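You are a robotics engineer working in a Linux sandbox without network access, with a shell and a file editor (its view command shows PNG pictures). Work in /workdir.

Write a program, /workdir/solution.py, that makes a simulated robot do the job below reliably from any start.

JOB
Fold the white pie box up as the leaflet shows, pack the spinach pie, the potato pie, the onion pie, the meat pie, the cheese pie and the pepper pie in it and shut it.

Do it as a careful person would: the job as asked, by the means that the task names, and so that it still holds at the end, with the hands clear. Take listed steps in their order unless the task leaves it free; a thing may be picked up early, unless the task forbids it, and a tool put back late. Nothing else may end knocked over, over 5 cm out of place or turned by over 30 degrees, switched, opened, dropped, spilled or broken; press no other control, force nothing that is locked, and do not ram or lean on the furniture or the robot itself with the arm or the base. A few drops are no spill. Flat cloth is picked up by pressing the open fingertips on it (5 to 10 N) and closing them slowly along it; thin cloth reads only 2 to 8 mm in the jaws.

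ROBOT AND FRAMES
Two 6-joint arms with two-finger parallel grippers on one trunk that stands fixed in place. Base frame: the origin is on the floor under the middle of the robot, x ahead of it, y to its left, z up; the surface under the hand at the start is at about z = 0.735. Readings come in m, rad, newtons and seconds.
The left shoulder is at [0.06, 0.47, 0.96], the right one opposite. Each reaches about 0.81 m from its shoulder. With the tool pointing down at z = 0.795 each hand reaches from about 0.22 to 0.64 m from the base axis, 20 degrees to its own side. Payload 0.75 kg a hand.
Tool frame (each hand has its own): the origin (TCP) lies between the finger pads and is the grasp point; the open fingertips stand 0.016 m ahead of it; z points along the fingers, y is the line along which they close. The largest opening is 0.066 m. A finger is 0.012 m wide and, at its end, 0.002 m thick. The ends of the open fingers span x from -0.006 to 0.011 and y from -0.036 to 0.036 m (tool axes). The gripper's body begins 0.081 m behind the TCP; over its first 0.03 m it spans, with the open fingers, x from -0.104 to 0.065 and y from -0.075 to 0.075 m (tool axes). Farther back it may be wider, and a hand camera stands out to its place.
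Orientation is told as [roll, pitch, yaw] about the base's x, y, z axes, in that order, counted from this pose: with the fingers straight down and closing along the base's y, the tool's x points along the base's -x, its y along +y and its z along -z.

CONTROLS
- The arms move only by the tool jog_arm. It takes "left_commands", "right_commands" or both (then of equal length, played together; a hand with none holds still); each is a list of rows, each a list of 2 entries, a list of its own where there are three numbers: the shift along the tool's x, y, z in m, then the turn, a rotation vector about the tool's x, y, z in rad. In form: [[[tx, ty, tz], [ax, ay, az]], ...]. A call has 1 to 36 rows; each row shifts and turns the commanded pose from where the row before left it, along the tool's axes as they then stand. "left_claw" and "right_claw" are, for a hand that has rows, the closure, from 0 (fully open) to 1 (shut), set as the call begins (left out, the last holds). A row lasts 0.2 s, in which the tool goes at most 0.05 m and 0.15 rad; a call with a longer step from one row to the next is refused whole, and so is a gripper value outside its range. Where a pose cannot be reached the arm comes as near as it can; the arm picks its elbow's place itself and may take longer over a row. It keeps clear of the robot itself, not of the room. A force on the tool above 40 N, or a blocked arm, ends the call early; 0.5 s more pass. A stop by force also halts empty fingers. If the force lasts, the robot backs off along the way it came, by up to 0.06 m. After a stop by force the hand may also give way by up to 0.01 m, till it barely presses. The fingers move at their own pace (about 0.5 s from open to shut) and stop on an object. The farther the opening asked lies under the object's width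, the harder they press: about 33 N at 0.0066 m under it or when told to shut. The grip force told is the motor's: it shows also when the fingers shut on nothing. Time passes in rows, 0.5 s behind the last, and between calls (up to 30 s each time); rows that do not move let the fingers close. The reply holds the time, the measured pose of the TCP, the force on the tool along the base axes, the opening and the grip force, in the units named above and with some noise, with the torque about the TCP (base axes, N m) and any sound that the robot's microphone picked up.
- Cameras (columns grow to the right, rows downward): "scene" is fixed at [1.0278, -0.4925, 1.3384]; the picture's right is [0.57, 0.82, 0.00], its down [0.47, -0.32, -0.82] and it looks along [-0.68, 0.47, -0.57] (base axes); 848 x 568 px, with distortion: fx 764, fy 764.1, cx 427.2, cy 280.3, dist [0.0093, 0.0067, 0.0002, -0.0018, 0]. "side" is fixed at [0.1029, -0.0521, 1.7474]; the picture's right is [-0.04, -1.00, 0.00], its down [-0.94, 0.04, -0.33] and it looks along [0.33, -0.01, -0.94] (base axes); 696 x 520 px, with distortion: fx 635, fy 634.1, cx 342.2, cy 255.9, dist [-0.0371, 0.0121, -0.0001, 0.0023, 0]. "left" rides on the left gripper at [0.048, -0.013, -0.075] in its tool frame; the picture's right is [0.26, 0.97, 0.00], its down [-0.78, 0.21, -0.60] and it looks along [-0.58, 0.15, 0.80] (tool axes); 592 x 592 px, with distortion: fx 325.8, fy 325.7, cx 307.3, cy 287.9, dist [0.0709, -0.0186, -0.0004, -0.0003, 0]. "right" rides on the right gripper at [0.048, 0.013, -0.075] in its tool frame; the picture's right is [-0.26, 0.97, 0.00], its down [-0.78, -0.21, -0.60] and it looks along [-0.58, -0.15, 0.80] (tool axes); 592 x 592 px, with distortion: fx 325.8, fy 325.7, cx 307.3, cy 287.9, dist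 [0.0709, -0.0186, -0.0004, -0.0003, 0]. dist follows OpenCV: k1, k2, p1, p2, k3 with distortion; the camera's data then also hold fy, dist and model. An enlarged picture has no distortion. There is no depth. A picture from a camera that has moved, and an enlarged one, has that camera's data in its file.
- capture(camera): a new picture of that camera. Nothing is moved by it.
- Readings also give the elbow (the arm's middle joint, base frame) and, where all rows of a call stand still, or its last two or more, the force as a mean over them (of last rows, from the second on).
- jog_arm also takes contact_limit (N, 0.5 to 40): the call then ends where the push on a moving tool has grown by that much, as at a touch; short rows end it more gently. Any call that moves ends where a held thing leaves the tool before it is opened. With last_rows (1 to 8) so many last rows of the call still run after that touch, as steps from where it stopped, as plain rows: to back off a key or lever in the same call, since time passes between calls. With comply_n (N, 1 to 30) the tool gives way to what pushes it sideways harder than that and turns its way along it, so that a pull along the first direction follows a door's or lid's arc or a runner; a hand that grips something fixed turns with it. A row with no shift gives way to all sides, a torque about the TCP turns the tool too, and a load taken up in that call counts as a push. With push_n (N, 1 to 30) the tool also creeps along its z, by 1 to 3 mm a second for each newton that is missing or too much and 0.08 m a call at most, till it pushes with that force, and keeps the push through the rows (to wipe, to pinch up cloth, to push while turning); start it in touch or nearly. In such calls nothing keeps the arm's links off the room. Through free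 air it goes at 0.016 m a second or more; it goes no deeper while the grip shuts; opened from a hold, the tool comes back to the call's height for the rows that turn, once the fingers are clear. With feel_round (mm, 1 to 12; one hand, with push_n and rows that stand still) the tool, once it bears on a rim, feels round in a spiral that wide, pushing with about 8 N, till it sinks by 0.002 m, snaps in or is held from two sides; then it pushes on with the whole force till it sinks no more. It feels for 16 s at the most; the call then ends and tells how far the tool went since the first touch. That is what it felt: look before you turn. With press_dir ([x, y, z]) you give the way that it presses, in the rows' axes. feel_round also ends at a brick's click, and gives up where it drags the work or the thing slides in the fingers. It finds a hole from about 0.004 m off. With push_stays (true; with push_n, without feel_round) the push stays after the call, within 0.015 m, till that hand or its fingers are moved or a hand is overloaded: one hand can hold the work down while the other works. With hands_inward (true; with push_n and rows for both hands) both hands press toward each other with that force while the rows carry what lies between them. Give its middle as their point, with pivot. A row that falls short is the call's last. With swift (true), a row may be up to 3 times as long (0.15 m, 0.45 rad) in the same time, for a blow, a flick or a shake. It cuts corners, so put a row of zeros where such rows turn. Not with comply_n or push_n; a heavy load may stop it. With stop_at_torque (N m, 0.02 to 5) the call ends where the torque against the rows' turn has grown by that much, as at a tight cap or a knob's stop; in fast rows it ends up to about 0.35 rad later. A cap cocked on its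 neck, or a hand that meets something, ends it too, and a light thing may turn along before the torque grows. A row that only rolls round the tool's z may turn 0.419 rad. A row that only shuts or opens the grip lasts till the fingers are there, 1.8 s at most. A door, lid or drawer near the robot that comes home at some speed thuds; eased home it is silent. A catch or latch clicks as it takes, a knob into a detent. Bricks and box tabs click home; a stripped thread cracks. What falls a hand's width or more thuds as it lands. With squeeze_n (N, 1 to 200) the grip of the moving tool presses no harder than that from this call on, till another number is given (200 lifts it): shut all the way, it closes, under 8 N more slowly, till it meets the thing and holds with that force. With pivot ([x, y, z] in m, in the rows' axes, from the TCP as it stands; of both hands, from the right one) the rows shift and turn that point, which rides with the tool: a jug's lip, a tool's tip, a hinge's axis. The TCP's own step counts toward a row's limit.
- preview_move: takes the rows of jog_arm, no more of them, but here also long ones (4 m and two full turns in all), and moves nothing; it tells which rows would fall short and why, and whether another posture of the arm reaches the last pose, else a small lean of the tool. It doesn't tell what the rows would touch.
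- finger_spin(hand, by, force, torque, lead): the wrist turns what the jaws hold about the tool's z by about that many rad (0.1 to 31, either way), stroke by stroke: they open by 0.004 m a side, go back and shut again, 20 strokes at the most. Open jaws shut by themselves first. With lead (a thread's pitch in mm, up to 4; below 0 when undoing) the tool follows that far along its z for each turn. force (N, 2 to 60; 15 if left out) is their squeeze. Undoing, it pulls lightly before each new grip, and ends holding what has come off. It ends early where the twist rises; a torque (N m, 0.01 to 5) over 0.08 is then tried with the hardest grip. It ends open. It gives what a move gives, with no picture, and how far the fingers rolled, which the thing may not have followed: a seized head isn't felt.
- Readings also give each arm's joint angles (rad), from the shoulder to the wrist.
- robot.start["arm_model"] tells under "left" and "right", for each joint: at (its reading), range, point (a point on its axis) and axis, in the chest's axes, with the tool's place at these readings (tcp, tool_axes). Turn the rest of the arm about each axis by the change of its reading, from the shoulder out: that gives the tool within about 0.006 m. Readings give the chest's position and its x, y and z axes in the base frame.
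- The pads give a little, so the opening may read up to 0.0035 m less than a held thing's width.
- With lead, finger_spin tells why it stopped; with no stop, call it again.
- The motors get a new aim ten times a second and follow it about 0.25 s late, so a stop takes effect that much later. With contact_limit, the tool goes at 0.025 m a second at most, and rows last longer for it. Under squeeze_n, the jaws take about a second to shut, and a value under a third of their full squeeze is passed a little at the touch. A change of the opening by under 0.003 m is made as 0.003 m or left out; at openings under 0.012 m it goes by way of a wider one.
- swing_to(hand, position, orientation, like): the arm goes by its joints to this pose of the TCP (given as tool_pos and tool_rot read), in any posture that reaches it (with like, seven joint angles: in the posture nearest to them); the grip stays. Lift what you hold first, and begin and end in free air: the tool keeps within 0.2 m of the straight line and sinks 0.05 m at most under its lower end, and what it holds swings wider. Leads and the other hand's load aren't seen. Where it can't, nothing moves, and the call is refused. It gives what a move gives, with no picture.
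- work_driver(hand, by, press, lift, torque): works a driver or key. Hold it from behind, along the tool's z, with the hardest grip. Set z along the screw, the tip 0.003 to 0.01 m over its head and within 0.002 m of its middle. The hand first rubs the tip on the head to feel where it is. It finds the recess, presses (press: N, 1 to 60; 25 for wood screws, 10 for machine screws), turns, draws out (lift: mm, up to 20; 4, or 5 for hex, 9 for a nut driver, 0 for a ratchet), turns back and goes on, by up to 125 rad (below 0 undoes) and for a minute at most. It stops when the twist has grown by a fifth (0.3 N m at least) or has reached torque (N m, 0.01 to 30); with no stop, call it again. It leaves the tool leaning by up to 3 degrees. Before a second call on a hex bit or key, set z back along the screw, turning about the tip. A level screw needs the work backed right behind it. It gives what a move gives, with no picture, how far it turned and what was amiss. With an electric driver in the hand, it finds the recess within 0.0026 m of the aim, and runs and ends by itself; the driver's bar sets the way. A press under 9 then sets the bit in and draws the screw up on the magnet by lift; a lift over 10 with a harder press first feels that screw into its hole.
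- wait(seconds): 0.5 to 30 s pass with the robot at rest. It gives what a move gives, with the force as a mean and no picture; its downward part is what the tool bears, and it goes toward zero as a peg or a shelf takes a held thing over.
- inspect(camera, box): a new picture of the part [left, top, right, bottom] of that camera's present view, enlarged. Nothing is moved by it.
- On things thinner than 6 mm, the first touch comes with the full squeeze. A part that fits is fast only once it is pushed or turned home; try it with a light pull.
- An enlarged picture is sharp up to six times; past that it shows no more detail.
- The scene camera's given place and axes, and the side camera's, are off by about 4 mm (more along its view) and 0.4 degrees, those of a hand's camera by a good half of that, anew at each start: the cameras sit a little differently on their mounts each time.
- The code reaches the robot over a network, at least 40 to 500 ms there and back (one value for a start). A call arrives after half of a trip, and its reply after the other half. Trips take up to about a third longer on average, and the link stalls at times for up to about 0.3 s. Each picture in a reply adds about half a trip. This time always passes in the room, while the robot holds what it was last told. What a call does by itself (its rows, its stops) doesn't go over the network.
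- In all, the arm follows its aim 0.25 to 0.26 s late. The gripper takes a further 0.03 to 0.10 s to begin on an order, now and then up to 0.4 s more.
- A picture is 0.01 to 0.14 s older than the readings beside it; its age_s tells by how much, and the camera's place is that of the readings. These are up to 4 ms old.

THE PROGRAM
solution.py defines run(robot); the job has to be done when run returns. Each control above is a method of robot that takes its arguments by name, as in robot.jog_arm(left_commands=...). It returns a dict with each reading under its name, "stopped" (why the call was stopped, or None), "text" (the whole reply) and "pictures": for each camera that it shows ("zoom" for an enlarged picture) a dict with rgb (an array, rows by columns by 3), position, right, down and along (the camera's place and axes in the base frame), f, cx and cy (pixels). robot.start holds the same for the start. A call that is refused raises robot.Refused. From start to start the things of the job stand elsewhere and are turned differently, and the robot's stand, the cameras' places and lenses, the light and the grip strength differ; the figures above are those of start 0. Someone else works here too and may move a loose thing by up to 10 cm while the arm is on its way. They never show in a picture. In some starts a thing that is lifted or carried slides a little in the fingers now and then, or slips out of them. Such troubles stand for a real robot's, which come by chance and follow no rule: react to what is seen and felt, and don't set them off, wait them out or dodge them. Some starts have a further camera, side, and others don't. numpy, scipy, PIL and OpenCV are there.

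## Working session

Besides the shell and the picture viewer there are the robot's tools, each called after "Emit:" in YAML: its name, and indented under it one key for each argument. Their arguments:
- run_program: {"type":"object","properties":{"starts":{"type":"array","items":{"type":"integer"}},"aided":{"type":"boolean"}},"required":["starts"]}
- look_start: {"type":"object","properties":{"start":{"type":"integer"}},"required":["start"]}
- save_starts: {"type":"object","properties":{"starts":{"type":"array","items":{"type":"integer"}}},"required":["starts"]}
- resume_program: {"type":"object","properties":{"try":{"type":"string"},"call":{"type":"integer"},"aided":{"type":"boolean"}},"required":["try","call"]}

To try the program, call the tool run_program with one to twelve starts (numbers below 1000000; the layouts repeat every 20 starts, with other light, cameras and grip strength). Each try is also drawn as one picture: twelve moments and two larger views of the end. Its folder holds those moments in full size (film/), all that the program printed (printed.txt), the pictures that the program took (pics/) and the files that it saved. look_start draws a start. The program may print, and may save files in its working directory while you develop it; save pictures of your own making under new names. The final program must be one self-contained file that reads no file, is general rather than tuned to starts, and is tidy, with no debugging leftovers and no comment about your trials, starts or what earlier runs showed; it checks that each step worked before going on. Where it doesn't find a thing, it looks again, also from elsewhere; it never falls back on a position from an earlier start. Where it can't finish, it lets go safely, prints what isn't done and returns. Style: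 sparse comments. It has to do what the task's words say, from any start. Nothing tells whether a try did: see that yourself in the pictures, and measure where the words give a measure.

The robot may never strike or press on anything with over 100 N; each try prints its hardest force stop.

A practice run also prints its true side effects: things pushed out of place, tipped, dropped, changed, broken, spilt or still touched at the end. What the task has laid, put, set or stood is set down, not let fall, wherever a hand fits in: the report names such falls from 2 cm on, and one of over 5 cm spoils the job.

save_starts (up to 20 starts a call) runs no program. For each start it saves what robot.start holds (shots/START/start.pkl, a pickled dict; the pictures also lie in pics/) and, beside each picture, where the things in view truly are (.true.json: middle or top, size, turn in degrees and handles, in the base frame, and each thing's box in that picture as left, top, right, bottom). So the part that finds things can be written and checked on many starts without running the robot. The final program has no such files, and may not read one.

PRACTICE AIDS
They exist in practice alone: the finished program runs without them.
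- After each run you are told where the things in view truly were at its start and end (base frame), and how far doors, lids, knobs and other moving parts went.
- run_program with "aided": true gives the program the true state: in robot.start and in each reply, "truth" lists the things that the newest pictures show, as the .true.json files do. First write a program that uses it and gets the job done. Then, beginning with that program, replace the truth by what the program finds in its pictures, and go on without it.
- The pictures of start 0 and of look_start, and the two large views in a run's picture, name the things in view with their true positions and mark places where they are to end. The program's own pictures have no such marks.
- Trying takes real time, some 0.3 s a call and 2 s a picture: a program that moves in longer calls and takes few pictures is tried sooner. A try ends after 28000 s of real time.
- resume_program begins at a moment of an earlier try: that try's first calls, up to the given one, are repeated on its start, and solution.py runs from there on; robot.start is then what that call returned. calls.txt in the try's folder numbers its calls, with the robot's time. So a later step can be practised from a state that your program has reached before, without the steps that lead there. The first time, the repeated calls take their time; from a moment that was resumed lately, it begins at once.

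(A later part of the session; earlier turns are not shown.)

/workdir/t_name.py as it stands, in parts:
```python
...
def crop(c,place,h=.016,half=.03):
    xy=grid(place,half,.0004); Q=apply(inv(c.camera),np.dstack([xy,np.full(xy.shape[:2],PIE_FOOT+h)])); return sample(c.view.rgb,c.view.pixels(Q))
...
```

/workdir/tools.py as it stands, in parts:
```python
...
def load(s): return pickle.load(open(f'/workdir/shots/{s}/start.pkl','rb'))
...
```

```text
truly, at the start (base frame, m): white pie box middle [0.509, 0.019, 0.736], turned -10.0 degrees; spinach pie middle [0.378, -0.237, 0.75], turned -109.0 degrees; white pie box inside top [0.509, 0.021, 0.738], turned -10.0 degrees; potato pie middle [0.455, -0.256, 0.75], turned -100.0 degrees; onion pie middle [0.533, -0.276, 0.75], turned -91.0 degrees; meat pie middle [0.362, -0.316, 0.75], turned -109.0 degrees; cheese pie middle [0.44, -0.335, 0.75], turned -100.0 degrees; pepper pie middle [0.518, -0.354, 0.75], turned -91.0 degrees; white pie box left front ear middle [0.377, -0.08, 0.736], turned to -0.0 degrees (shut 90.0, open 0.0); white pie box left side middle [0.397, 0.038, 0.736], turned to 0.0 degrees (shut 90.0, open 0.0); bowl grommet middle [0.337, -0.5, 0.755], turned -90.0 degrees; pierced wind cover middle [0.432, -0.505, 0.77], turned -90.0 degrees; brass shaft sleeve middle [0.332, -0.58, 0.775], turned -90.0 degrees; white pie box front wall middle [0.489, -0.097, 0.736], turned to -0.0 degrees (shut 90.0, open 0.0); white pie box wall top middle [0.485, -0.122, 0.736], turned to 0.0 degrees (shut 90.0, open 0.0); white pie box inner wall middle [0.48, -0.146, 0.736], turned to 0.0 degrees (shut 90.0, open 0.0)
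truly, at the end (base frame, m): white pie box middle [0.386, -0.003, 0.736], turned 0.0 degrees; white pie box inside top [0.386, -0.002, 0.738], turned 0.0 degrees; baking tray middle [0.449, -0.296, 0.739], turned -103.0 degrees; bowl grommet middle [0.337, -0.5, 0.755], turned -90.0 degrees; pierced wind cover middle [0.432, -0.505, 0.77], turned -90.0 degrees; white pie box wall top middle [0.385, -0.097, 0.78], turned to 80.1 degrees (shut 90.0, open 0.0); white pie box front wall middle [0.385, -0.1, 0.758], turned to 89.4 degrees (shut 90.0, open 0.0); white pie box inner wall middle [0.385, -0.093, 0.76], turned to 98.8 degrees (shut 90.0, open 0.0); brass shaft sleeve middle [0.332, -0.58, 0.775], turned -90.0 degrees; white pie box lid flap middle [0.385, -0.089, 0.756], turned to 85.3 degrees (shut 90.0, open 0.0); clay pipe bowl middle [0.412, -0.605, 0.772], turned -90.0 degrees; white pie box back wall middle [0.386, 0.094, 0.758], turned to 87.6 degrees (shut 90.0, open 0.0); white pie box lid middle [0.386, 0.003, 0.776], turned to 94.4 degrees (shut 90.0, open 0.0); white pie box left side middle [0.294, -0.003, 0.758], turned to 89.5 degrees (shut 90.0, open 0.0); white pie box left lid wing middle [0.3, 0.002, 0.76], turned to 95.4 degrees (shut 90.0, open 0.0); glazed shaft bead middle [0.347, -0.665, 0.762], turned -90.0 degrees
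truly, parts that move: white pie box left front ear turns from 90 (shut) to 0 (open) degrees: -0 at the start, -7.2 to 147.4 on the way, 89.5 at the end; white pie box left side turns from 90 (shut) to 0 (open) degrees: 0 at the start, 0 to 139.5 on the way, 89.5 at the end; white pie box front wall turns from 90 (shut) to 0 (open) degrees: -0 at the start, -0 to 91.5 on the way, 89.4 at the end; white pie box wall top turns from 90 (shut) to 0 (open) degrees: 0 at the start, 0 to 82.1 on the way, 80.1 at the end; white pie box inner wall turns from 90 (shut) to 0 (open) degrees: 0 at the start, 0 to 110.5 on the way, 98.8 at the end; white pie box left back ear turns from 90 (shut) to 0 (open) degrees: 0 at the start, -0.6 to 160.4 on the way, 89.9 at the end; white pie box back wall turns from 90 (shut) to 0 (open) degrees: -0 at the start, -3.9 to 90.7 on the way, 87.6 at the end; white pie box left lid wing turns from 90 (shut) to 0 (open) degrees: 0 at the start, 0 to 171.3 on the way, 95.4 at the end
The box is folded, packed and shut.

start 322: the program ran to its end; ended at 1101 s after 587 calls; force stops 0; side effects: none; picture: runs/103_start322/film.png
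truly, at the start (base frame, m): white pie box middle [0.42, 0.02, 0.736], turned 21.0 degrees; spinach pie middle [0.378, -0.236, 0.75], turned -100.0 degrees; white pie box inside top [0.42, 0.022, 0.738], turned 21.0 degrees; potato pie middle [0.458, -0.241, 0.75], turned -91.0 degrees; onion pie middle [0.538, -0.247, 0.75], turned -82.0 degrees; meat pie middle [0.376, -0.316, 0.75], turned -100.0 degrees; cheese pie middle [0.456, -0.321, 0.75], turned -91.0 degrees; pepper pie middle [0.536, -0.327, 0.75], turned -82.0 degrees; white pie box left side middle [0.314, -0.02, 0.736], turned to 0.0 degrees (shut 90.0, open 0.0); white pie box left back ear middle [0.273, 0.09, 0.736], turned to 0.0 degrees (shut 90.0, open 0.0); white pie box left front ear middle [0.358, -0.132, 0.736], turned to 0.0 degrees (shut 90.0, open 0.0); white pie box back wall middle [0.378, 0.131, 0.736], turned to -0.0 degrees (shut 90.0, open 0.0); white pie box front wall middle [0.462, -0.09, 0.736], turned to -0.0 degrees (shut 90.0, open 0.0); pierced wind cover middle [0.432, -0.455, 0.77], turned -90.0 degrees; white pie box wall top middle [0.471, -0.114, 0.736], turned to 0.0 degrees (shut 90.0, open 0.0); white pie box left lid wing middle [0.24, 0.202, 0.736], turned to 0.0 degrees (shut 90.0, open 0.0)
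truly, at the end (base frame, m): white pie box middle [0.387, -0.007, 0.736], turned -1.0 degrees; spinach pie middle [0.349, 0.046, 0.749], turned -91.0 degrees; white pie box inside top [0.387, -0.005, 0.738], turned -1.0 degrees; potato pie middle [0.423, 0.052, 0.749], turned -93.0 degrees; onion pie middle [0.35, -0.011, 0.749], turned -93.0 degrees; meat pie middle [0.418, -0.011, 0.749], turned -90.0 degrees; cheese pie middle [0.42, -0.063, 0.749], turned -2.0 degrees; pepper pie middle [0.351, -0.064, 0.749], turned -92.0 degrees; bowl grommet middle [0.337, -0.45, 0.755], turned -90.0 degrees; pierced wind cover middle [0.432, -0.455, 0.77], turned -90.0 degrees; baking tray middle [0.459, -0.282, 0.739], turned -94.0 degrees; brass shaft sleeve middle [0.332, -0.53, 0.775], turned -90.0 degrees; white pie box wall top middle [0.385, -0.1, 0.78], turned to 80.3 degrees (shut 90.0, open 0.0); white pie box left front ear middle [0.32, -0.099, 0.758], turned to 89.5 degrees (shut 90.0, open 0.0); white pie box front wall middle [0.385, -0.104, 0.758], turned to 89.4 degrees (shut 90.0, open 0.0); clay pipe bowl middle [0.412, -0.555, 0.772], turned -90.0 degrees
truly, parts that move: white pie box left side turns from 90 (shut) to 0 (open) degrees: 0 at the start, 0 to 139.8 on the way, 89.8 at the end; white pie box left back ear turns from 90 (shut) to 0 (open) degrees: 0 at the start, -0.6 to 159.3 on the way, 90.9 at the end; white pie box left front ear turns from 90 (shut) to 0 (open) degrees: 0 at the start, -7.8 to 149.8 on the way, 89.5 at the end; white pie box back wall turns from 90 (shut) to 0 (open) degrees: -0 at the start, -2.9 to 87.1 on the way, 87.1 at the end; white pie box front wall turns from 90 (shut) to 0 (open) degrees: -0 at the start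, -1.9 to 91.6 on the way, 89.4 at the end; white pie box wall top turns from 90 (shut) to 0 (open) degrees: 0 at the start, 0 to 82.3 on the way, 80.3 at the end; white pie box left lid wing turns from 90 (shut) to 0 (open) degrees: 0 at the start, 0 to 170.8 on the way, 96.8 at the end; white pie box lid turns from 90 (shut) to 0 (open) degrees: 0 at the start, -3.4 to 94.8 on the way, 93.9 at the end
The box is folded, packed and shut.

start 323: the program ran to its end; ended at 966 s after 548 calls; force stops 0; side effects: none; picture: runs/103_start323/film.png
truly, at the start (base frame, m): white pie box middle [0.424, 0.06, 0.736], turned -7.0 degrees; spinach pie middle [0.469, -0.24, 0.75], turned -82.0 degrees; white pie box inside top [0.424, 0.061, 0.738], turned -7.0 degrees; potato pie middle [0.546, -0.221, 0.75], turned -73.0 degrees; onion pie middle [0.624, -0.201, 0.75], turned -64.0 degrees; meat pie middle [0.492, -0.317, 0.75], turned -82.0 degrees; cheese pie middle [0.569, -0.297, 0.75], turned -73.0 degrees; pepper pie middle [0.647, -0.277, 0.75], turned -64.0 degrees; pierced wind cover middle [0.432, -0.455, 0.77], turned -90.0 degrees; white pie box left side middle [0.312, 0.074, 0.736], turned to 0.0 degrees (shut 90.0, open 0.0); white pie box left front ear middle [0.297, -0.046, 0.736], turned to -0.0 degrees (shut 90.0, open 0.0); white pie box front wall middle [0.409, -0.058, 0.736], turned to -0.0 degrees (shut 90.0, open 0.0); white pie box wall top middle [0.406, -0.082, 0.736], turned to 0.0 degrees (shut 90.0, open 0.0); bowl grommet middle [0.337, -0.45, 0.755], turned -90.0 degrees; clay pipe bowl middle [0.412, -0.555, 0.772], turned -90.0 degrees; white pie box inner wall middle [0.403, -0.107, 0.736], turned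 to 0.0 degrees (shut 90.0, open 0.0)
truly, at the end (base frame, m): white pie box middle [0.394, -0.01, 0.736], turned 1.0 degrees; spinach pie middle [0.353, 0.043, 0.749], turned -29.0 degrees; white pie box inside top [0.394, -0.008, 0.738], turned 1.0 degrees; potato pie middle [0.422, 0.043, 0.749], turned -26.0 degrees; onion pie middle [0.35, -0.018, 0.749], turned -27.0 degrees; meat pie middle [0.429, -0.01, 0.749], turned -91.0 degrees; cheese pie middle [0.427, -0.065, 0.749], turned -1.0 degrees; pepper pie middle [0.361, -0.065, 0.749], turned -2.0 degrees; bowl grommet middle [0.337, -0.45, 0.755], turned -90.0 degrees; pierced wind cover middle [0.432, -0.455, 0.77], turned -90.0 degrees; brass shaft sleeve middle [0.332, -0.53, 0.775], turned -90.0 degrees; white pie box wall top middle [0.396, -0.103, 0.78], turned to 79.0 degrees (shut 90.0, open 0.0); white pie box left front ear middle [0.331, -0.104, 0.758], turned to 89.6 degrees (shut 90.0, open 0.0); clay pipe bowl middle [0.412, -0.555, 0.772], turned -90.0 degrees; white pie box front wall middle [0.396, -0.106, 0.758], turned to 89.4 degrees (shut 90.0, open 0.0); white pie box inner wall middle [0.396, -0.099, 0.76], turned to 99.9 degrees (shut 90.0, open 0.0)
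truly, parts that move: white pie box left side turns from 90 (shut) to 0 (open) degrees: 0 at the start, 0 to 140.7 on the way, 90 at the end; white pie box left front ear turns from 90 (shut) to 0 (open) degrees: -0 at the start, -9.7 to 151.1 on the way, 89.6 at the end; white pie box front wall turns from 90 (shut) to 0 (open) degrees: -0 at the start, -2.9 to 91.5 on the way, 89.4 at the end; white pie box wall top turns from 90 (shut) to 0 (open) degrees: 0 at the start, 0 to 81.2 on the way, 79 at the end; white pie box inner wall turns from 90 (shut) to 0 (open) degrees: 0 at the start, 0 to 120.7 on the way, 99.9 at the end; white pie box right front ear turns from 90 (shut) to 0 (open) degrees: 0 at the start, -7.4 to 142.4 on the way, 89.5 at the end; white pie box right side turns from 90 (shut) to 0 (open) degrees: 0 at the start, 0 to 139.6 on the way, 88.7 at the end; white pie box left back ear turns from 90 (shut) to 0 (open) degrees: 0 at the start, -0.6 to 159.7 on the way, 92.8 at the end
The box is folded, packed and shut.
```

```bash
cd /workdir; ls runs/103_start312 | head; ls runs/103_start312/film; ls runs/103_start312/pics | tail -6; tail -8 runs/103_start312/calls.txt | cut -c1-220; for s in $(seq 312 323); do echo == $s $(grep -ci 'left the tool' runs/103_start$s/calls.txt) $(grep -ci 'thud' runs/103_start$s/calls.txt) $(grep -ci 'click' runs/103_start$s/calls.txt); done
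```

```text
calls.txt
film
film.png
pics
printed.txt
solution.py
00_0s.png
01_34s.png
02_83s.png
03_127s.png
04_179s.png
05_254s.png
06_400s.png
07_555s.png
08_726s.png
09_851s.png
10_993s.png
11_1120s.png
622_right.json
622_right.png
623_zoom.json
623_zoom.png
624_zoom.json
624_zoom.png
562 1105.4 s jog_arm
563 1107.2 s jog_arm
564 1111.5 s jog_arm
565 1114.9 s jog_arm
566 1115.2 s capture
567 1115.7 s inspect
568 1116.2 s inspect
569 1119.7 s jog_arm
== 312 0 0 0
== 313 0 0 0
== 314 0 0 0
== 315 0 0 0
== 316 0 0 0
== 317 0 0 0
== 318 0 0 0
== 319 0 0 0
== 320 0 0 0
== 321 0 0 0
== 322 0 0 0
== 323 0 0 0
```

```bash
cd /workdir && cat > /tmp/endm.py <<'E'
import glob,os,re
from PIL import Image,ImageDraw
def tile(f,w,h,txt):
    im=Image.open(f).convert('RGB'); im.thumbnail((w,h)); t=Image.new('RGB',(w,h)); t.paste(im,((w-im.width)//2,(h-im.height)//2)); ImageDraw.Draw(t).text((4,4),txt,fill=(255,255,0)); return t
M=Image.new('RGB',(4*400,3*330)); N=Image.new('RGB',(4*400,3*400))
for k,s in enumerate(range(312,324)):
    p=sorted(glob.glob(f'runs/103_start{s}/pics/*.png'),key=lambda f:int(os.path.basename(f).split('_')[0]))
    i=max(j for j,f in enumerate(p) if f.endswith('_right.png'))
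    M.paste(tile(p[i+1],400,330,str(s)),(k%4*400,k//4*330)); N.paste(tile(p[i],400,400,str(s)),(k%4*400,k//4*400))
M.save('/tmp/end_zoom.png'); N.save('/tmp/end_hand.png')
E
python3 /tmp/endm.py
```

```text
(no output)
```

View /tmp/end_zoom.png

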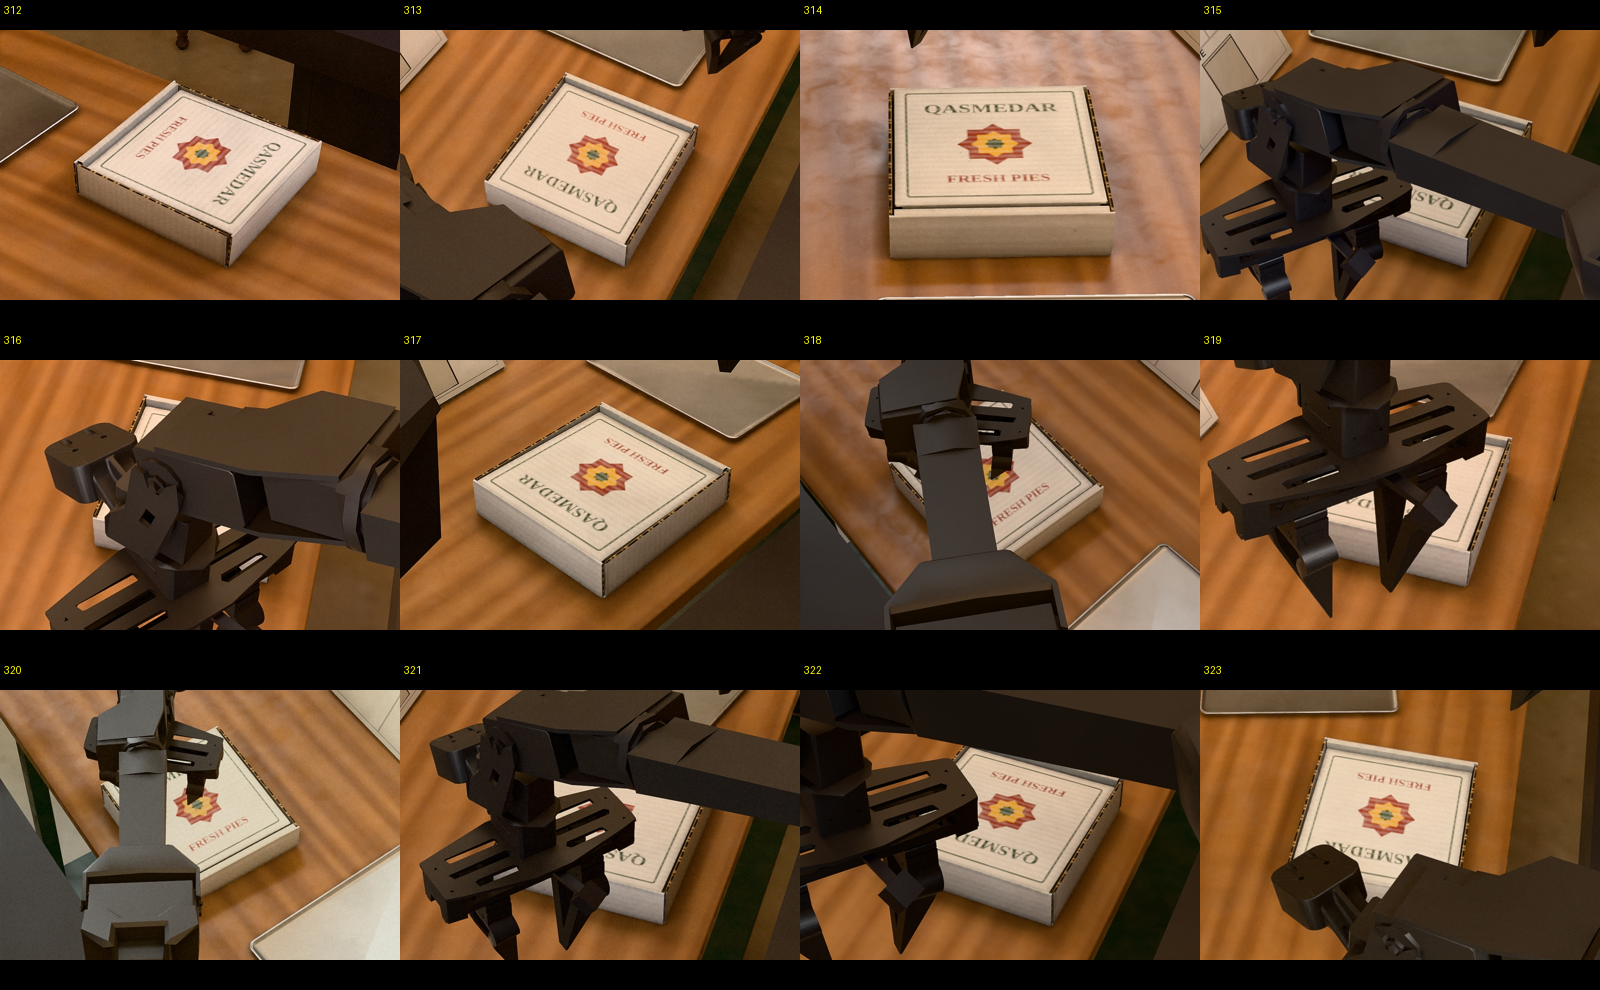

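View /tmp/end_hand.png

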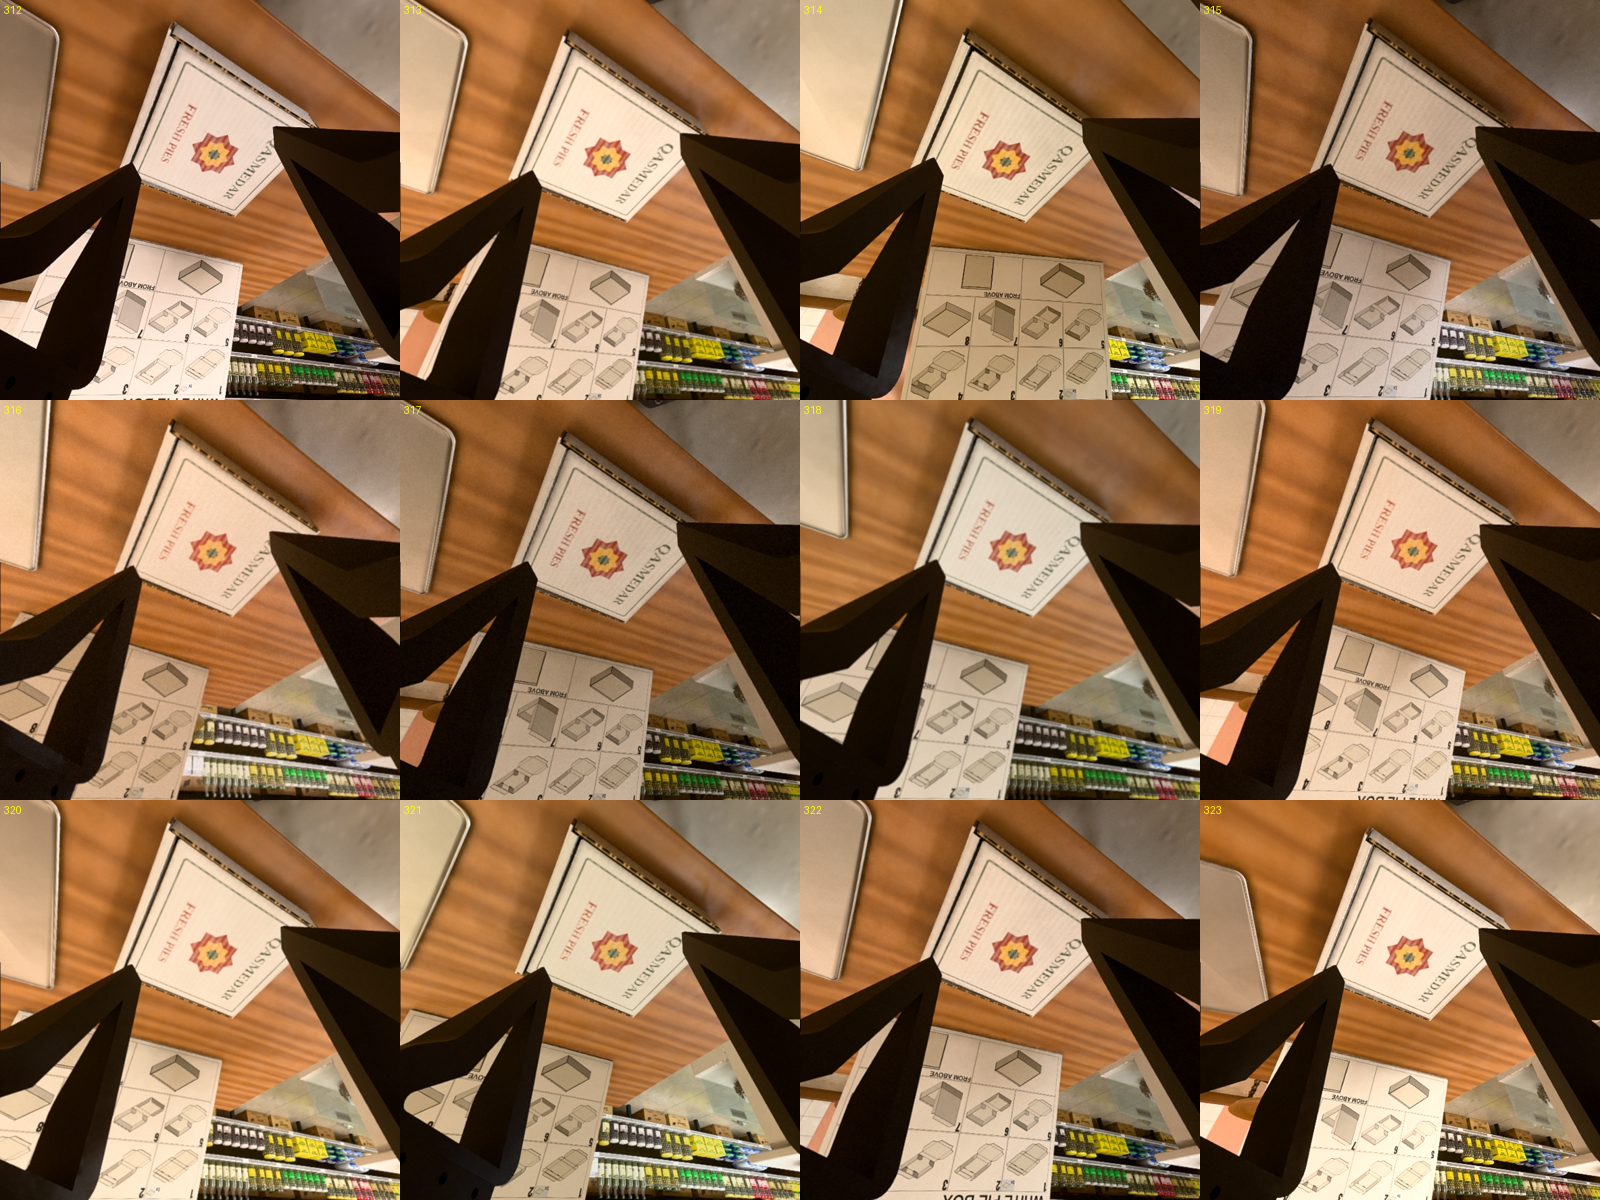

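```bash
cd /workdir && cat runs/103_start319/pics/$(ls runs/103_start319/pics | grep json | tail -3 | head -1) | head -c 700; echo; head -5 runs/103_start319/calls.txt; grep -v 'jog_arm$\|capture$\|inspect$\|wait$' runs/103_start319/calls.txt | head; cat > /tmp/seq.py <<'E'
import sys,glob,os
for s in range(312,324):
    L=[l.split() for l in open(f'runs/103_start{s}/calls.txt') if l[0].isdigit()]
    out=[];n=0
    for l in L:
        k=l[3]
        if k=='jog_arm': n+=1; continue
        if k=='inspect': continue
        if n: out.append(str(n)); n=0
        out.append({'capture':'c','wait':'W','swing_to':'S'}[k])
    t=''.join(out).replace('c','.')
    print(s,t)
E
python3 /tmp/seq.py
```

```text
{"position": [0.2607, -0.1005, 1.0253], "right": [-0.5341, 0.8451, 0.0236], "down": [0.6094, 0.3655, 0.7036], "along": [0.586, 0.3901, -0.7102], "f": 325.8, "cx": 307.3, "cy": 287.9, "fy": 325.7, "dist": [0.0709, -0.0186, -0.0004, -0.0003, 0], "model": "radial", "age_s": 0.032}
1 0.2 s capture
2 0.8 s capture
3 4.1 s jog_arm
4 6.3 s jog_arm
5 6.7 s capture
312 ..2.1.1.1.1.1.1.1.2.1.1.1.1.1.1.2.1.1.7.1.7.7.7.1.3W7.1.3W8.5.3W2.3W4.4.3W5.3W4.2.4.3W14.14.2.5.3W5.3W5.3W6.1.9W3.1.9W3.1.7W3.6.3W4.3W4.1..1.1.1.2.1.7.6..1.2.1.5.6..1.2.1.5.6..1.2.1.7.6..1.2.1.7.6..1.2.1.4.6..2.18W4.
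313 ..2.1.1.1.1.1.1.1.2.1.1.1.1.1.1.2.1.1.7.7.7.7.3W7.1.3W8.5.3W2.3W4.4.3W5.3W4.2.4.3W14.14.2.5.3W5.3W5.3W6.1.9W3.1.9W3.1.7W3.6.3W4.3W4.1..1.2.1.4.6..1.2.1.4.6..1.2.1.6.6..1.2.1.4.6..1.2.1.4.6..1.2.1.6.6..2.16W4.
314 ..2.1.1.1.1.1.1.1.2.1.1.1.1.1.1.2.1.1.7.7.7.3W7.1.3W8.5.3W2.3W4.4.3W5.3W4.2.4.3W14.16.2.5.3W5.3W5.3W6.1.9W3.1.9W3.1.7W3.6.3W4.3W4.1..1.1.2.1.6.6..1.2.1.4.6..1.2.1.7.6..1.2.1.6.6..1.2.1.4.6..1.2.1.4.6..2.17W4.
315 ..2.1.1.1.1.1.1.1.2.1.1.1.1.1.1.2.1.1.7.7.7.3W7.1.3W8.5.3W2.3W4.4.3W5.3W4.2.4.3W14.13.2.5.3W5.3W5.3W6.1.9W3.1.9W3.1.7W3.6.3W4.3W4.1..1.1.1.2.1.4.6..1.2.1.6.6..1.2.1.7.6..1.2.1.5.6..1.2.1.7.6..1.2.1.7.6..2.17W4.
316 ..2.1.1.1.1.1.1.1.2.1.1.1.1.1.1.2.1.1.7.1.7.7.3W7.1.3W8.5.3W2.3W4.4.3W5.3W4.2.4.3W14.15.2.5.3W5.3W5.3W6.1.9W3.1.9W3.1.7W3.6.3W4.3W4.1..1.1.2.1.4.6..1.2.1.4.6..1.2.1.4.6..1.2.1.6.6..1.2.1.7.6..1.2.1.5.6..2.17W4.
317 ..S2.1.1.1.1.1.1.1.2.1.1.1.1.1.1.2.1.1.7.1.7.7.3W7.1.3W8.5.3W2.3W4.4.3W5.3W4.2.4.3W14.14.2.5.3W5.3W5.3W6.1.9W3.1.9W3.1.7W3.6.3W4.3W4.1..1.2.1.5.6..1.2.1.6.6..1.2.1.3..1.2.1.5.6..1.2.1.5.6..1.2.1.4.6..1.2.1.6.6..2.18W4.
318 ..2.1.1.1.1.1.1.1.2.1.1.1.1.1.1.2.1.1.7.1.7.7.3W7.1.3W8.5.3W2.3W4.4.3W5.3W4.2.4.3W14.15.2.5.3W5.3W5.3W6.1.9W3.1.9W3.1.7W3.6.3W4.3W4.1..1.1.2.1.7.6..1.1.1.2.1.7.6..1.2.1.6.6..1.2.1.5.6..1.2.1.5.6..1.2.1.5.6..2.18W4.5.2.2W4.
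319 ..2.1.1.1.1.1.1.1.2.1.1.1.1.1.1.2.1.1.7.7.7.3W7.1.3W8.5.3W2.3W4.4.3W5.3W4.2.4.3W14.15.2.5.3W5.3W5.3W6.1.26.3.4.1.9W3.1.9W3.1.7W3.6.3W4.3W4.1..1.2.1.5.6..1.2.1.6.6..1.2.1.4.6..1.2.1.7.6..1.2.1.6.6..1.2.1.4.6..2.18W4.5.2.2W4.
320 ..S2.1.1.1.1.1.1.1.2.1.1.1.1.1.1.2.1.1.7.7.7.3W7.1.3W8.5.3W2.3W4.4.3W5.3W4.2.4.3W14.14.2.5.3W5.1.3W5.3W6.1.9W3.1.9W3.1.7W3.6.3W4.3W4.1..1.2.1.6.6..1.2.1.4.6..1.2.1.4.6..1.2.1.5.6..1.2.1.6.6..1.2.1.5.6..2.15W4.5.2.2W4.
321 ..2.1.1.1.1.1.1.1.2.1.1.1.1.1.1.2.1.1.7.7...1...3W7.1.3W8.5.3W2.3W4.4.3W5.3W4.2.4.3W14.16.2.5.3W5.3W5.3W6.1.9W3.1.9W3.1.7W3.6.3W4.3W4.1..1.1.2.1.6.6..1.2.1.4.6..1.2.1.4.6..1.2.1.4.6..1.2.1.4.6..1.2.1.7.6..2.16W4.5.2.2W4...
322 ..2.1.1.1.1.1.1.1.2.1.1.1.1.1.1.2.1.1.7.1.7.7.3W7.1.3W8.5.3W2.3W4.4.3W5.3W4.2.4.3W14.18.2.5.3W5.3W5.3W6.1.9W3.1.9W3.1.7W3.6.3W4.3W4.1..1.1.2.1.4.6..1.2.1.7.6..1.2.1.4.6..1.2.1.4.6..1.2.1.3..1.2.1.7.6..1.2.1.4.6..2.16W4.5.2.2W4.
323 ..S2.1.1.1.1.1.1.1.2.1.1.1.1.1.1.2.1.1.7.7.3W7.1.3W8.5.3W2.3W4.4.3W5.3W4.2.4.3W14.17.2.5.3W5.3W5.3W6.1.9W3.1.9W3.1.7W3.6.3W4.3W4...1..1.1.1.2.1.5.6..1.1.2.1.5.6..1.1.2.1.4.6..1.2.1.6.6..1.2.1.7.6..1.2.1.5.6..2.18W4.
```

```bash
cd /workdir && cat > /tmp/packm.py <<'E'
import glob,os,json,numpy as np
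from PIL import Image,ImageDraw
M=Image.new('RGB',(4*400,3*400))
for k,s in enumerate(range(312,324)):
    p=sorted(glob.glob(f'runs/103_start{s}/pics/*_right.png'),key=lambda f:int(os.path.basename(f).split('_')[0]))
    pos=[np.array(json.load(open(f[:-4]+'.json'))['position']) for f in p]
    i=max(j for j in range(1,len(p)) if np.linalg.norm(pos[j]-pos[j-1])<.001)
    im=Image.open(p[i]).convert('RGB').crop((130,20,470,360)).resize((400,400)); ImageDraw.Draw(im).text((4,4),f'{s} {os.path.basename(p[i])}',fill=(255,255,0))
    M.paste(im,(k%4*400,k//4*400))
M.save('/tmp/packed.png')
E
python3 /tmp/packm.py; python3 - <<'E'
L=[l.split() for l in open('/workdir/runs/103_start319/calls.txt')]
w=[i for i,l in enumerate(L) if l[3]=='wait']
i=w[10]; print(' | '.join(f'{l[0]} {l[1]} {l[3][:3]}' for l in L[i:i+52]))
E
ls runs/103_start319/film
```

```text
327 675.4 wai | 328 676.7 jog | 329 678.4 jog | 330 682.8 jog | 331 683.1 cap | 332 683.7 ins | 333 684.4 ins | 334 688.9 jog | 335 689.2 cap | 336 689.9 ins | 337 690.3 ins | 338 692.9 jog | 339 694.6 jog | 340 696.0 jog | 341 697.5 jog | 342 699.2 jog | 343 700.7 jog | 344 702.0 jog | 345 703.7 jog | 346 705.7 jog | 347 707.1 wai | 348 708.4 jog | 349 710.3 jog | 350 714.0 jog | 351 714.3 cap | 352 714.9 ins | 353 715.4 ins | 354 722.2 jog | 355 722.6 cap | 356 723.2 ins | 357 723.7 ins | 358 726.3 jog | 359 728.0 jog | 360 729.4 jog | 361 730.9 jog | 362 732.5 jog | 363 734.0 jog | 364 735.3 jog | 365 740.1 wai | 366 741.4 jog | 367 743.9 jog | 368 750.0 jog | 369 750.4 cap | 370 750.9 ins | 371 751.5 ins | 372 753.8 jog | 373 755.6 jog | 374 757.7 jog | 375 760.0 jog | 376 761.5 jog | 377 767.2 jog | 378 767.6 cap
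00_0s.png
01_34s.png
02_89s.png
03_129s.png
04_185s.png
05_295s.png
06_414s.png
07_639s.png
08_750s.png
09_879s.png
10_1086s.png
11_1224s.png
```

View /tmp/packed.png

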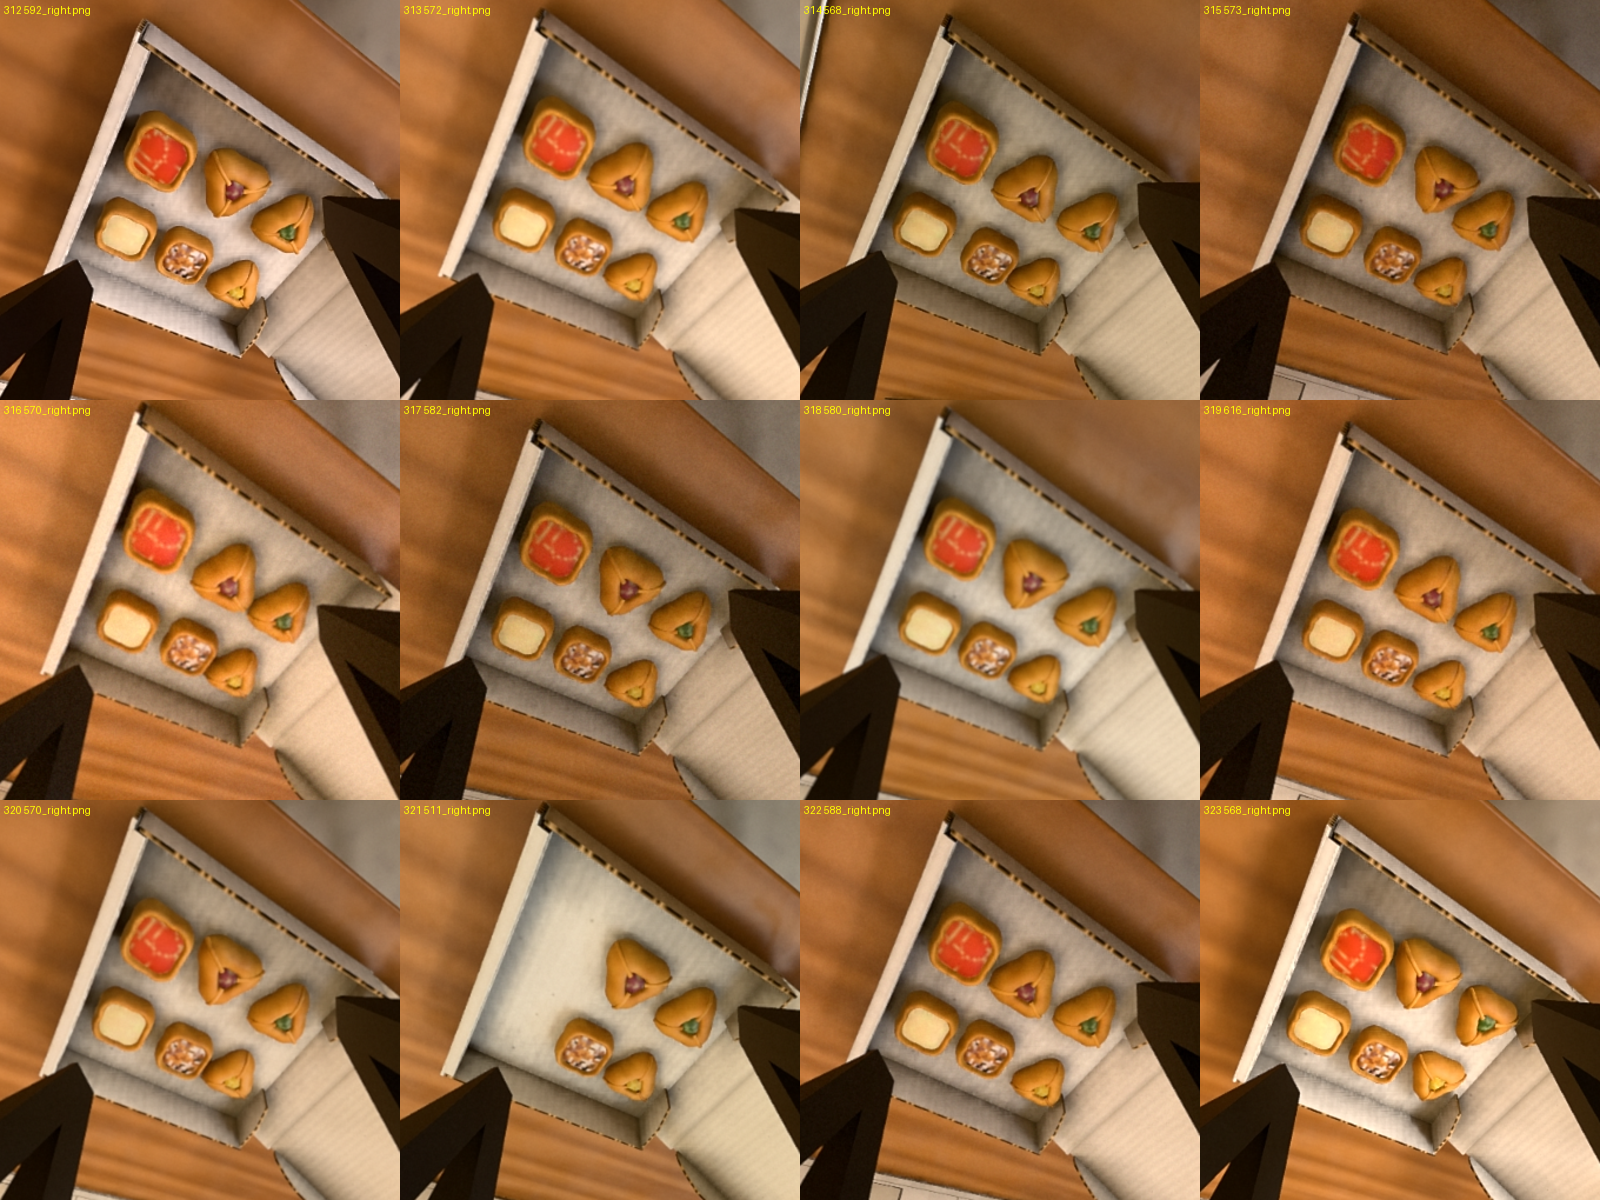

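View /workdir/runs/103_start319/film.png

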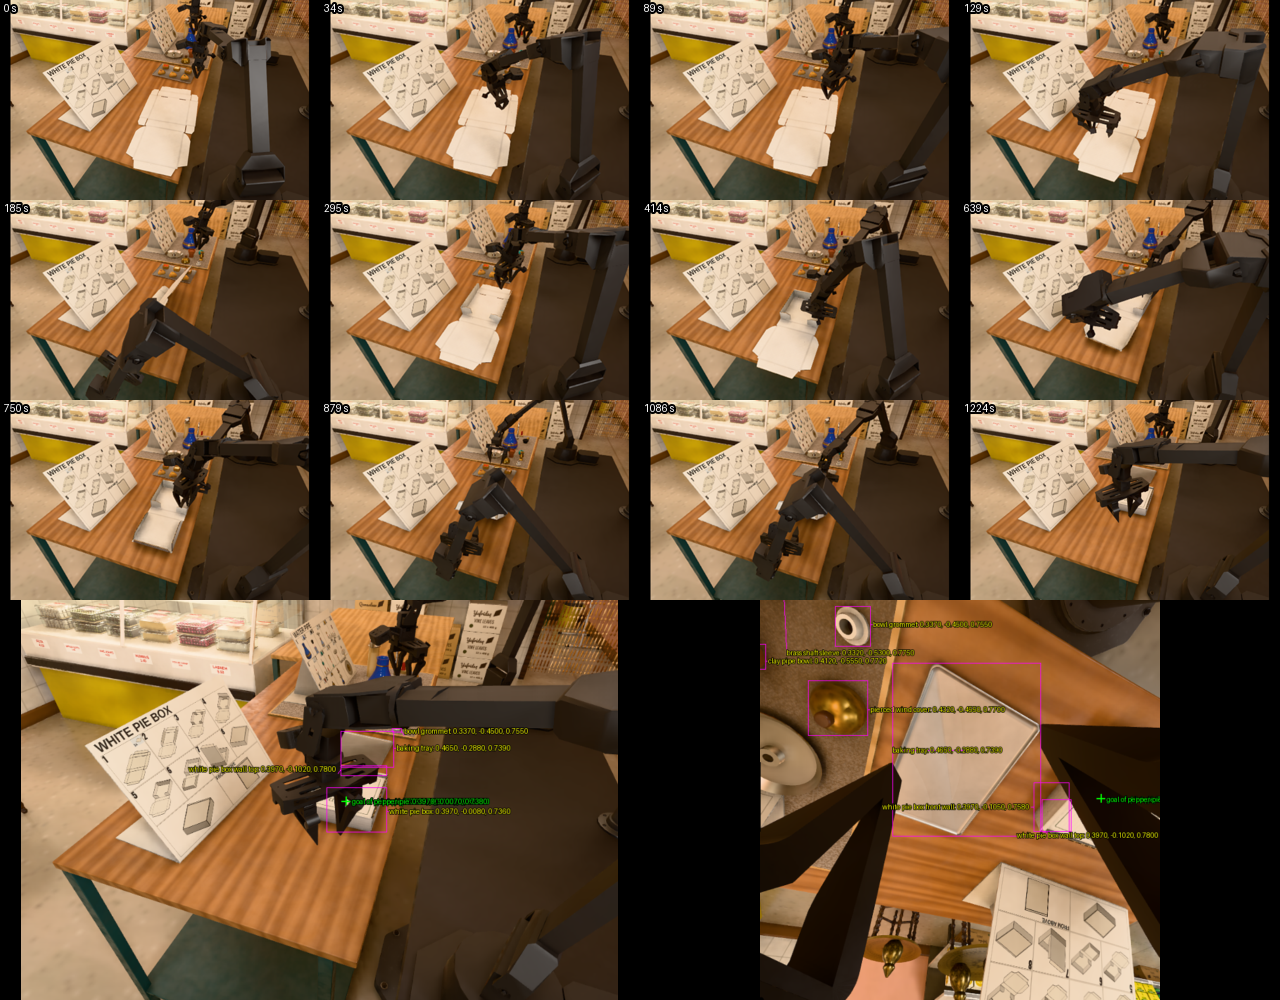

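```bash
cd /workdir && cat > /tmp/m3.py <<'E'
import glob,os,json,numpy as np
from PIL import Image,ImageDraw
def pics(s): return sorted(glob.glob(f'runs/103_start{s}/pics/*_right.png'),key=lambda f:int(os.path.basename(f).split('_')[0]))
num=lambda f:int(os.path.basename(f).split('_')[0])
p=[f for f in pics(321) if num(f)>511]; print([num(f) for f in p])
M=Image.new('RGB',(6*260,3*260))
for k,f in enumerate(p[:18]):
    im=Image.open(f).convert('RGB').resize((260,260)); ImageDraw.Draw(im).text((4,4),f'321 {num(f)}',fill=(255,255,0)); M.paste(im,(k%6*260,k//6*260))
M.save('/tmp/m321.png')
M=Image.new('RGB',(6*260,2*260))
for r,(s,n) in enumerate(((317,2),(322,4))):
    p=pics(s); pos=[np.array(json.load(open(f[:-4]+'.json'))['position']) for f in p]
    low=[j for j in range(1,len(p)) if pos[j][2]<.9 and pos[j][1]<-.2 and num(p[j])>380]
    j=low[2*n]
    for k,i in enumerate((j-1,j,j+1,j+4,j+5,j+6)):
        im=Image.open(p[i]).convert('RGB').resize((260,260)); ImageDraw.Draw(im).text((4,4),f'{s} {num(p[i])}',fill=(255,255,0)); M.paste(im,(k*260,r*260))
    print(s,[(num(p[j]),pos[j].round(2).tolist()) for j in low])
M.save('/tmp/mab.png')
E
python3 /tmp/m3.py; cmp solution.py final_103.py && cmp solution.py runs/103_start321/solution.py && echo same
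```

```text
[513, 517, 519, 524, 533, 536, 538, 541, 543, 552, 561, 564, 567, 592, 616]
317 [(418, [0.38, -0.3, 0.87]), (424, [0.34, -0.21, 0.86]), (442, [0.47, -0.35, 0.88]), (444, [0.47, -0.33, 0.85]), (452, [0.41, -0.22, 0.85]), (471, [0.51, -0.28, 0.87]), (486, [0.43, -0.29, 0.87]), (492, [0.34, -0.21, 0.86]), (510, [0.38, -0.39, 0.9]), (512, [0.38, -0.38, 0.87]), (518, [0.41, -0.21, 0.86]), (535, [0.47, -0.39, 0.9]), (537, [0.47, -0.39, 0.87]), (543, [0.41, -0.21, 0.86]), (562, [0.56, -0.39, 0.87]), (570, [0.34, -0.21, 0.86]), (585, [0.36, -0.2, 0.89])]
322 [(426, [0.35, -0.3, 0.87]), (431, [0.33, -0.21, 0.86]), (449, [0.45, -0.34, 0.88]), (451, [0.45, -0.33, 0.85]), (459, [0.4, -0.22, 0.85]), (479, [0.54, -0.31, 0.87]), (484, [0.33, -0.21, 0.86]), (504, [0.35, -0.38, 0.87]), (509, [0.4, -0.21, 0.86]), (526, [0.44, -0.39, 0.9]), (528, [0.44, -0.38, 0.87]), (543, [0.44, -0.26, 0.87]), (551, [0.4, -0.21, 0.86]), (571, [0.54, -0.39, 0.87]), (576, [0.33, -0.21, 0.86])]
same
```

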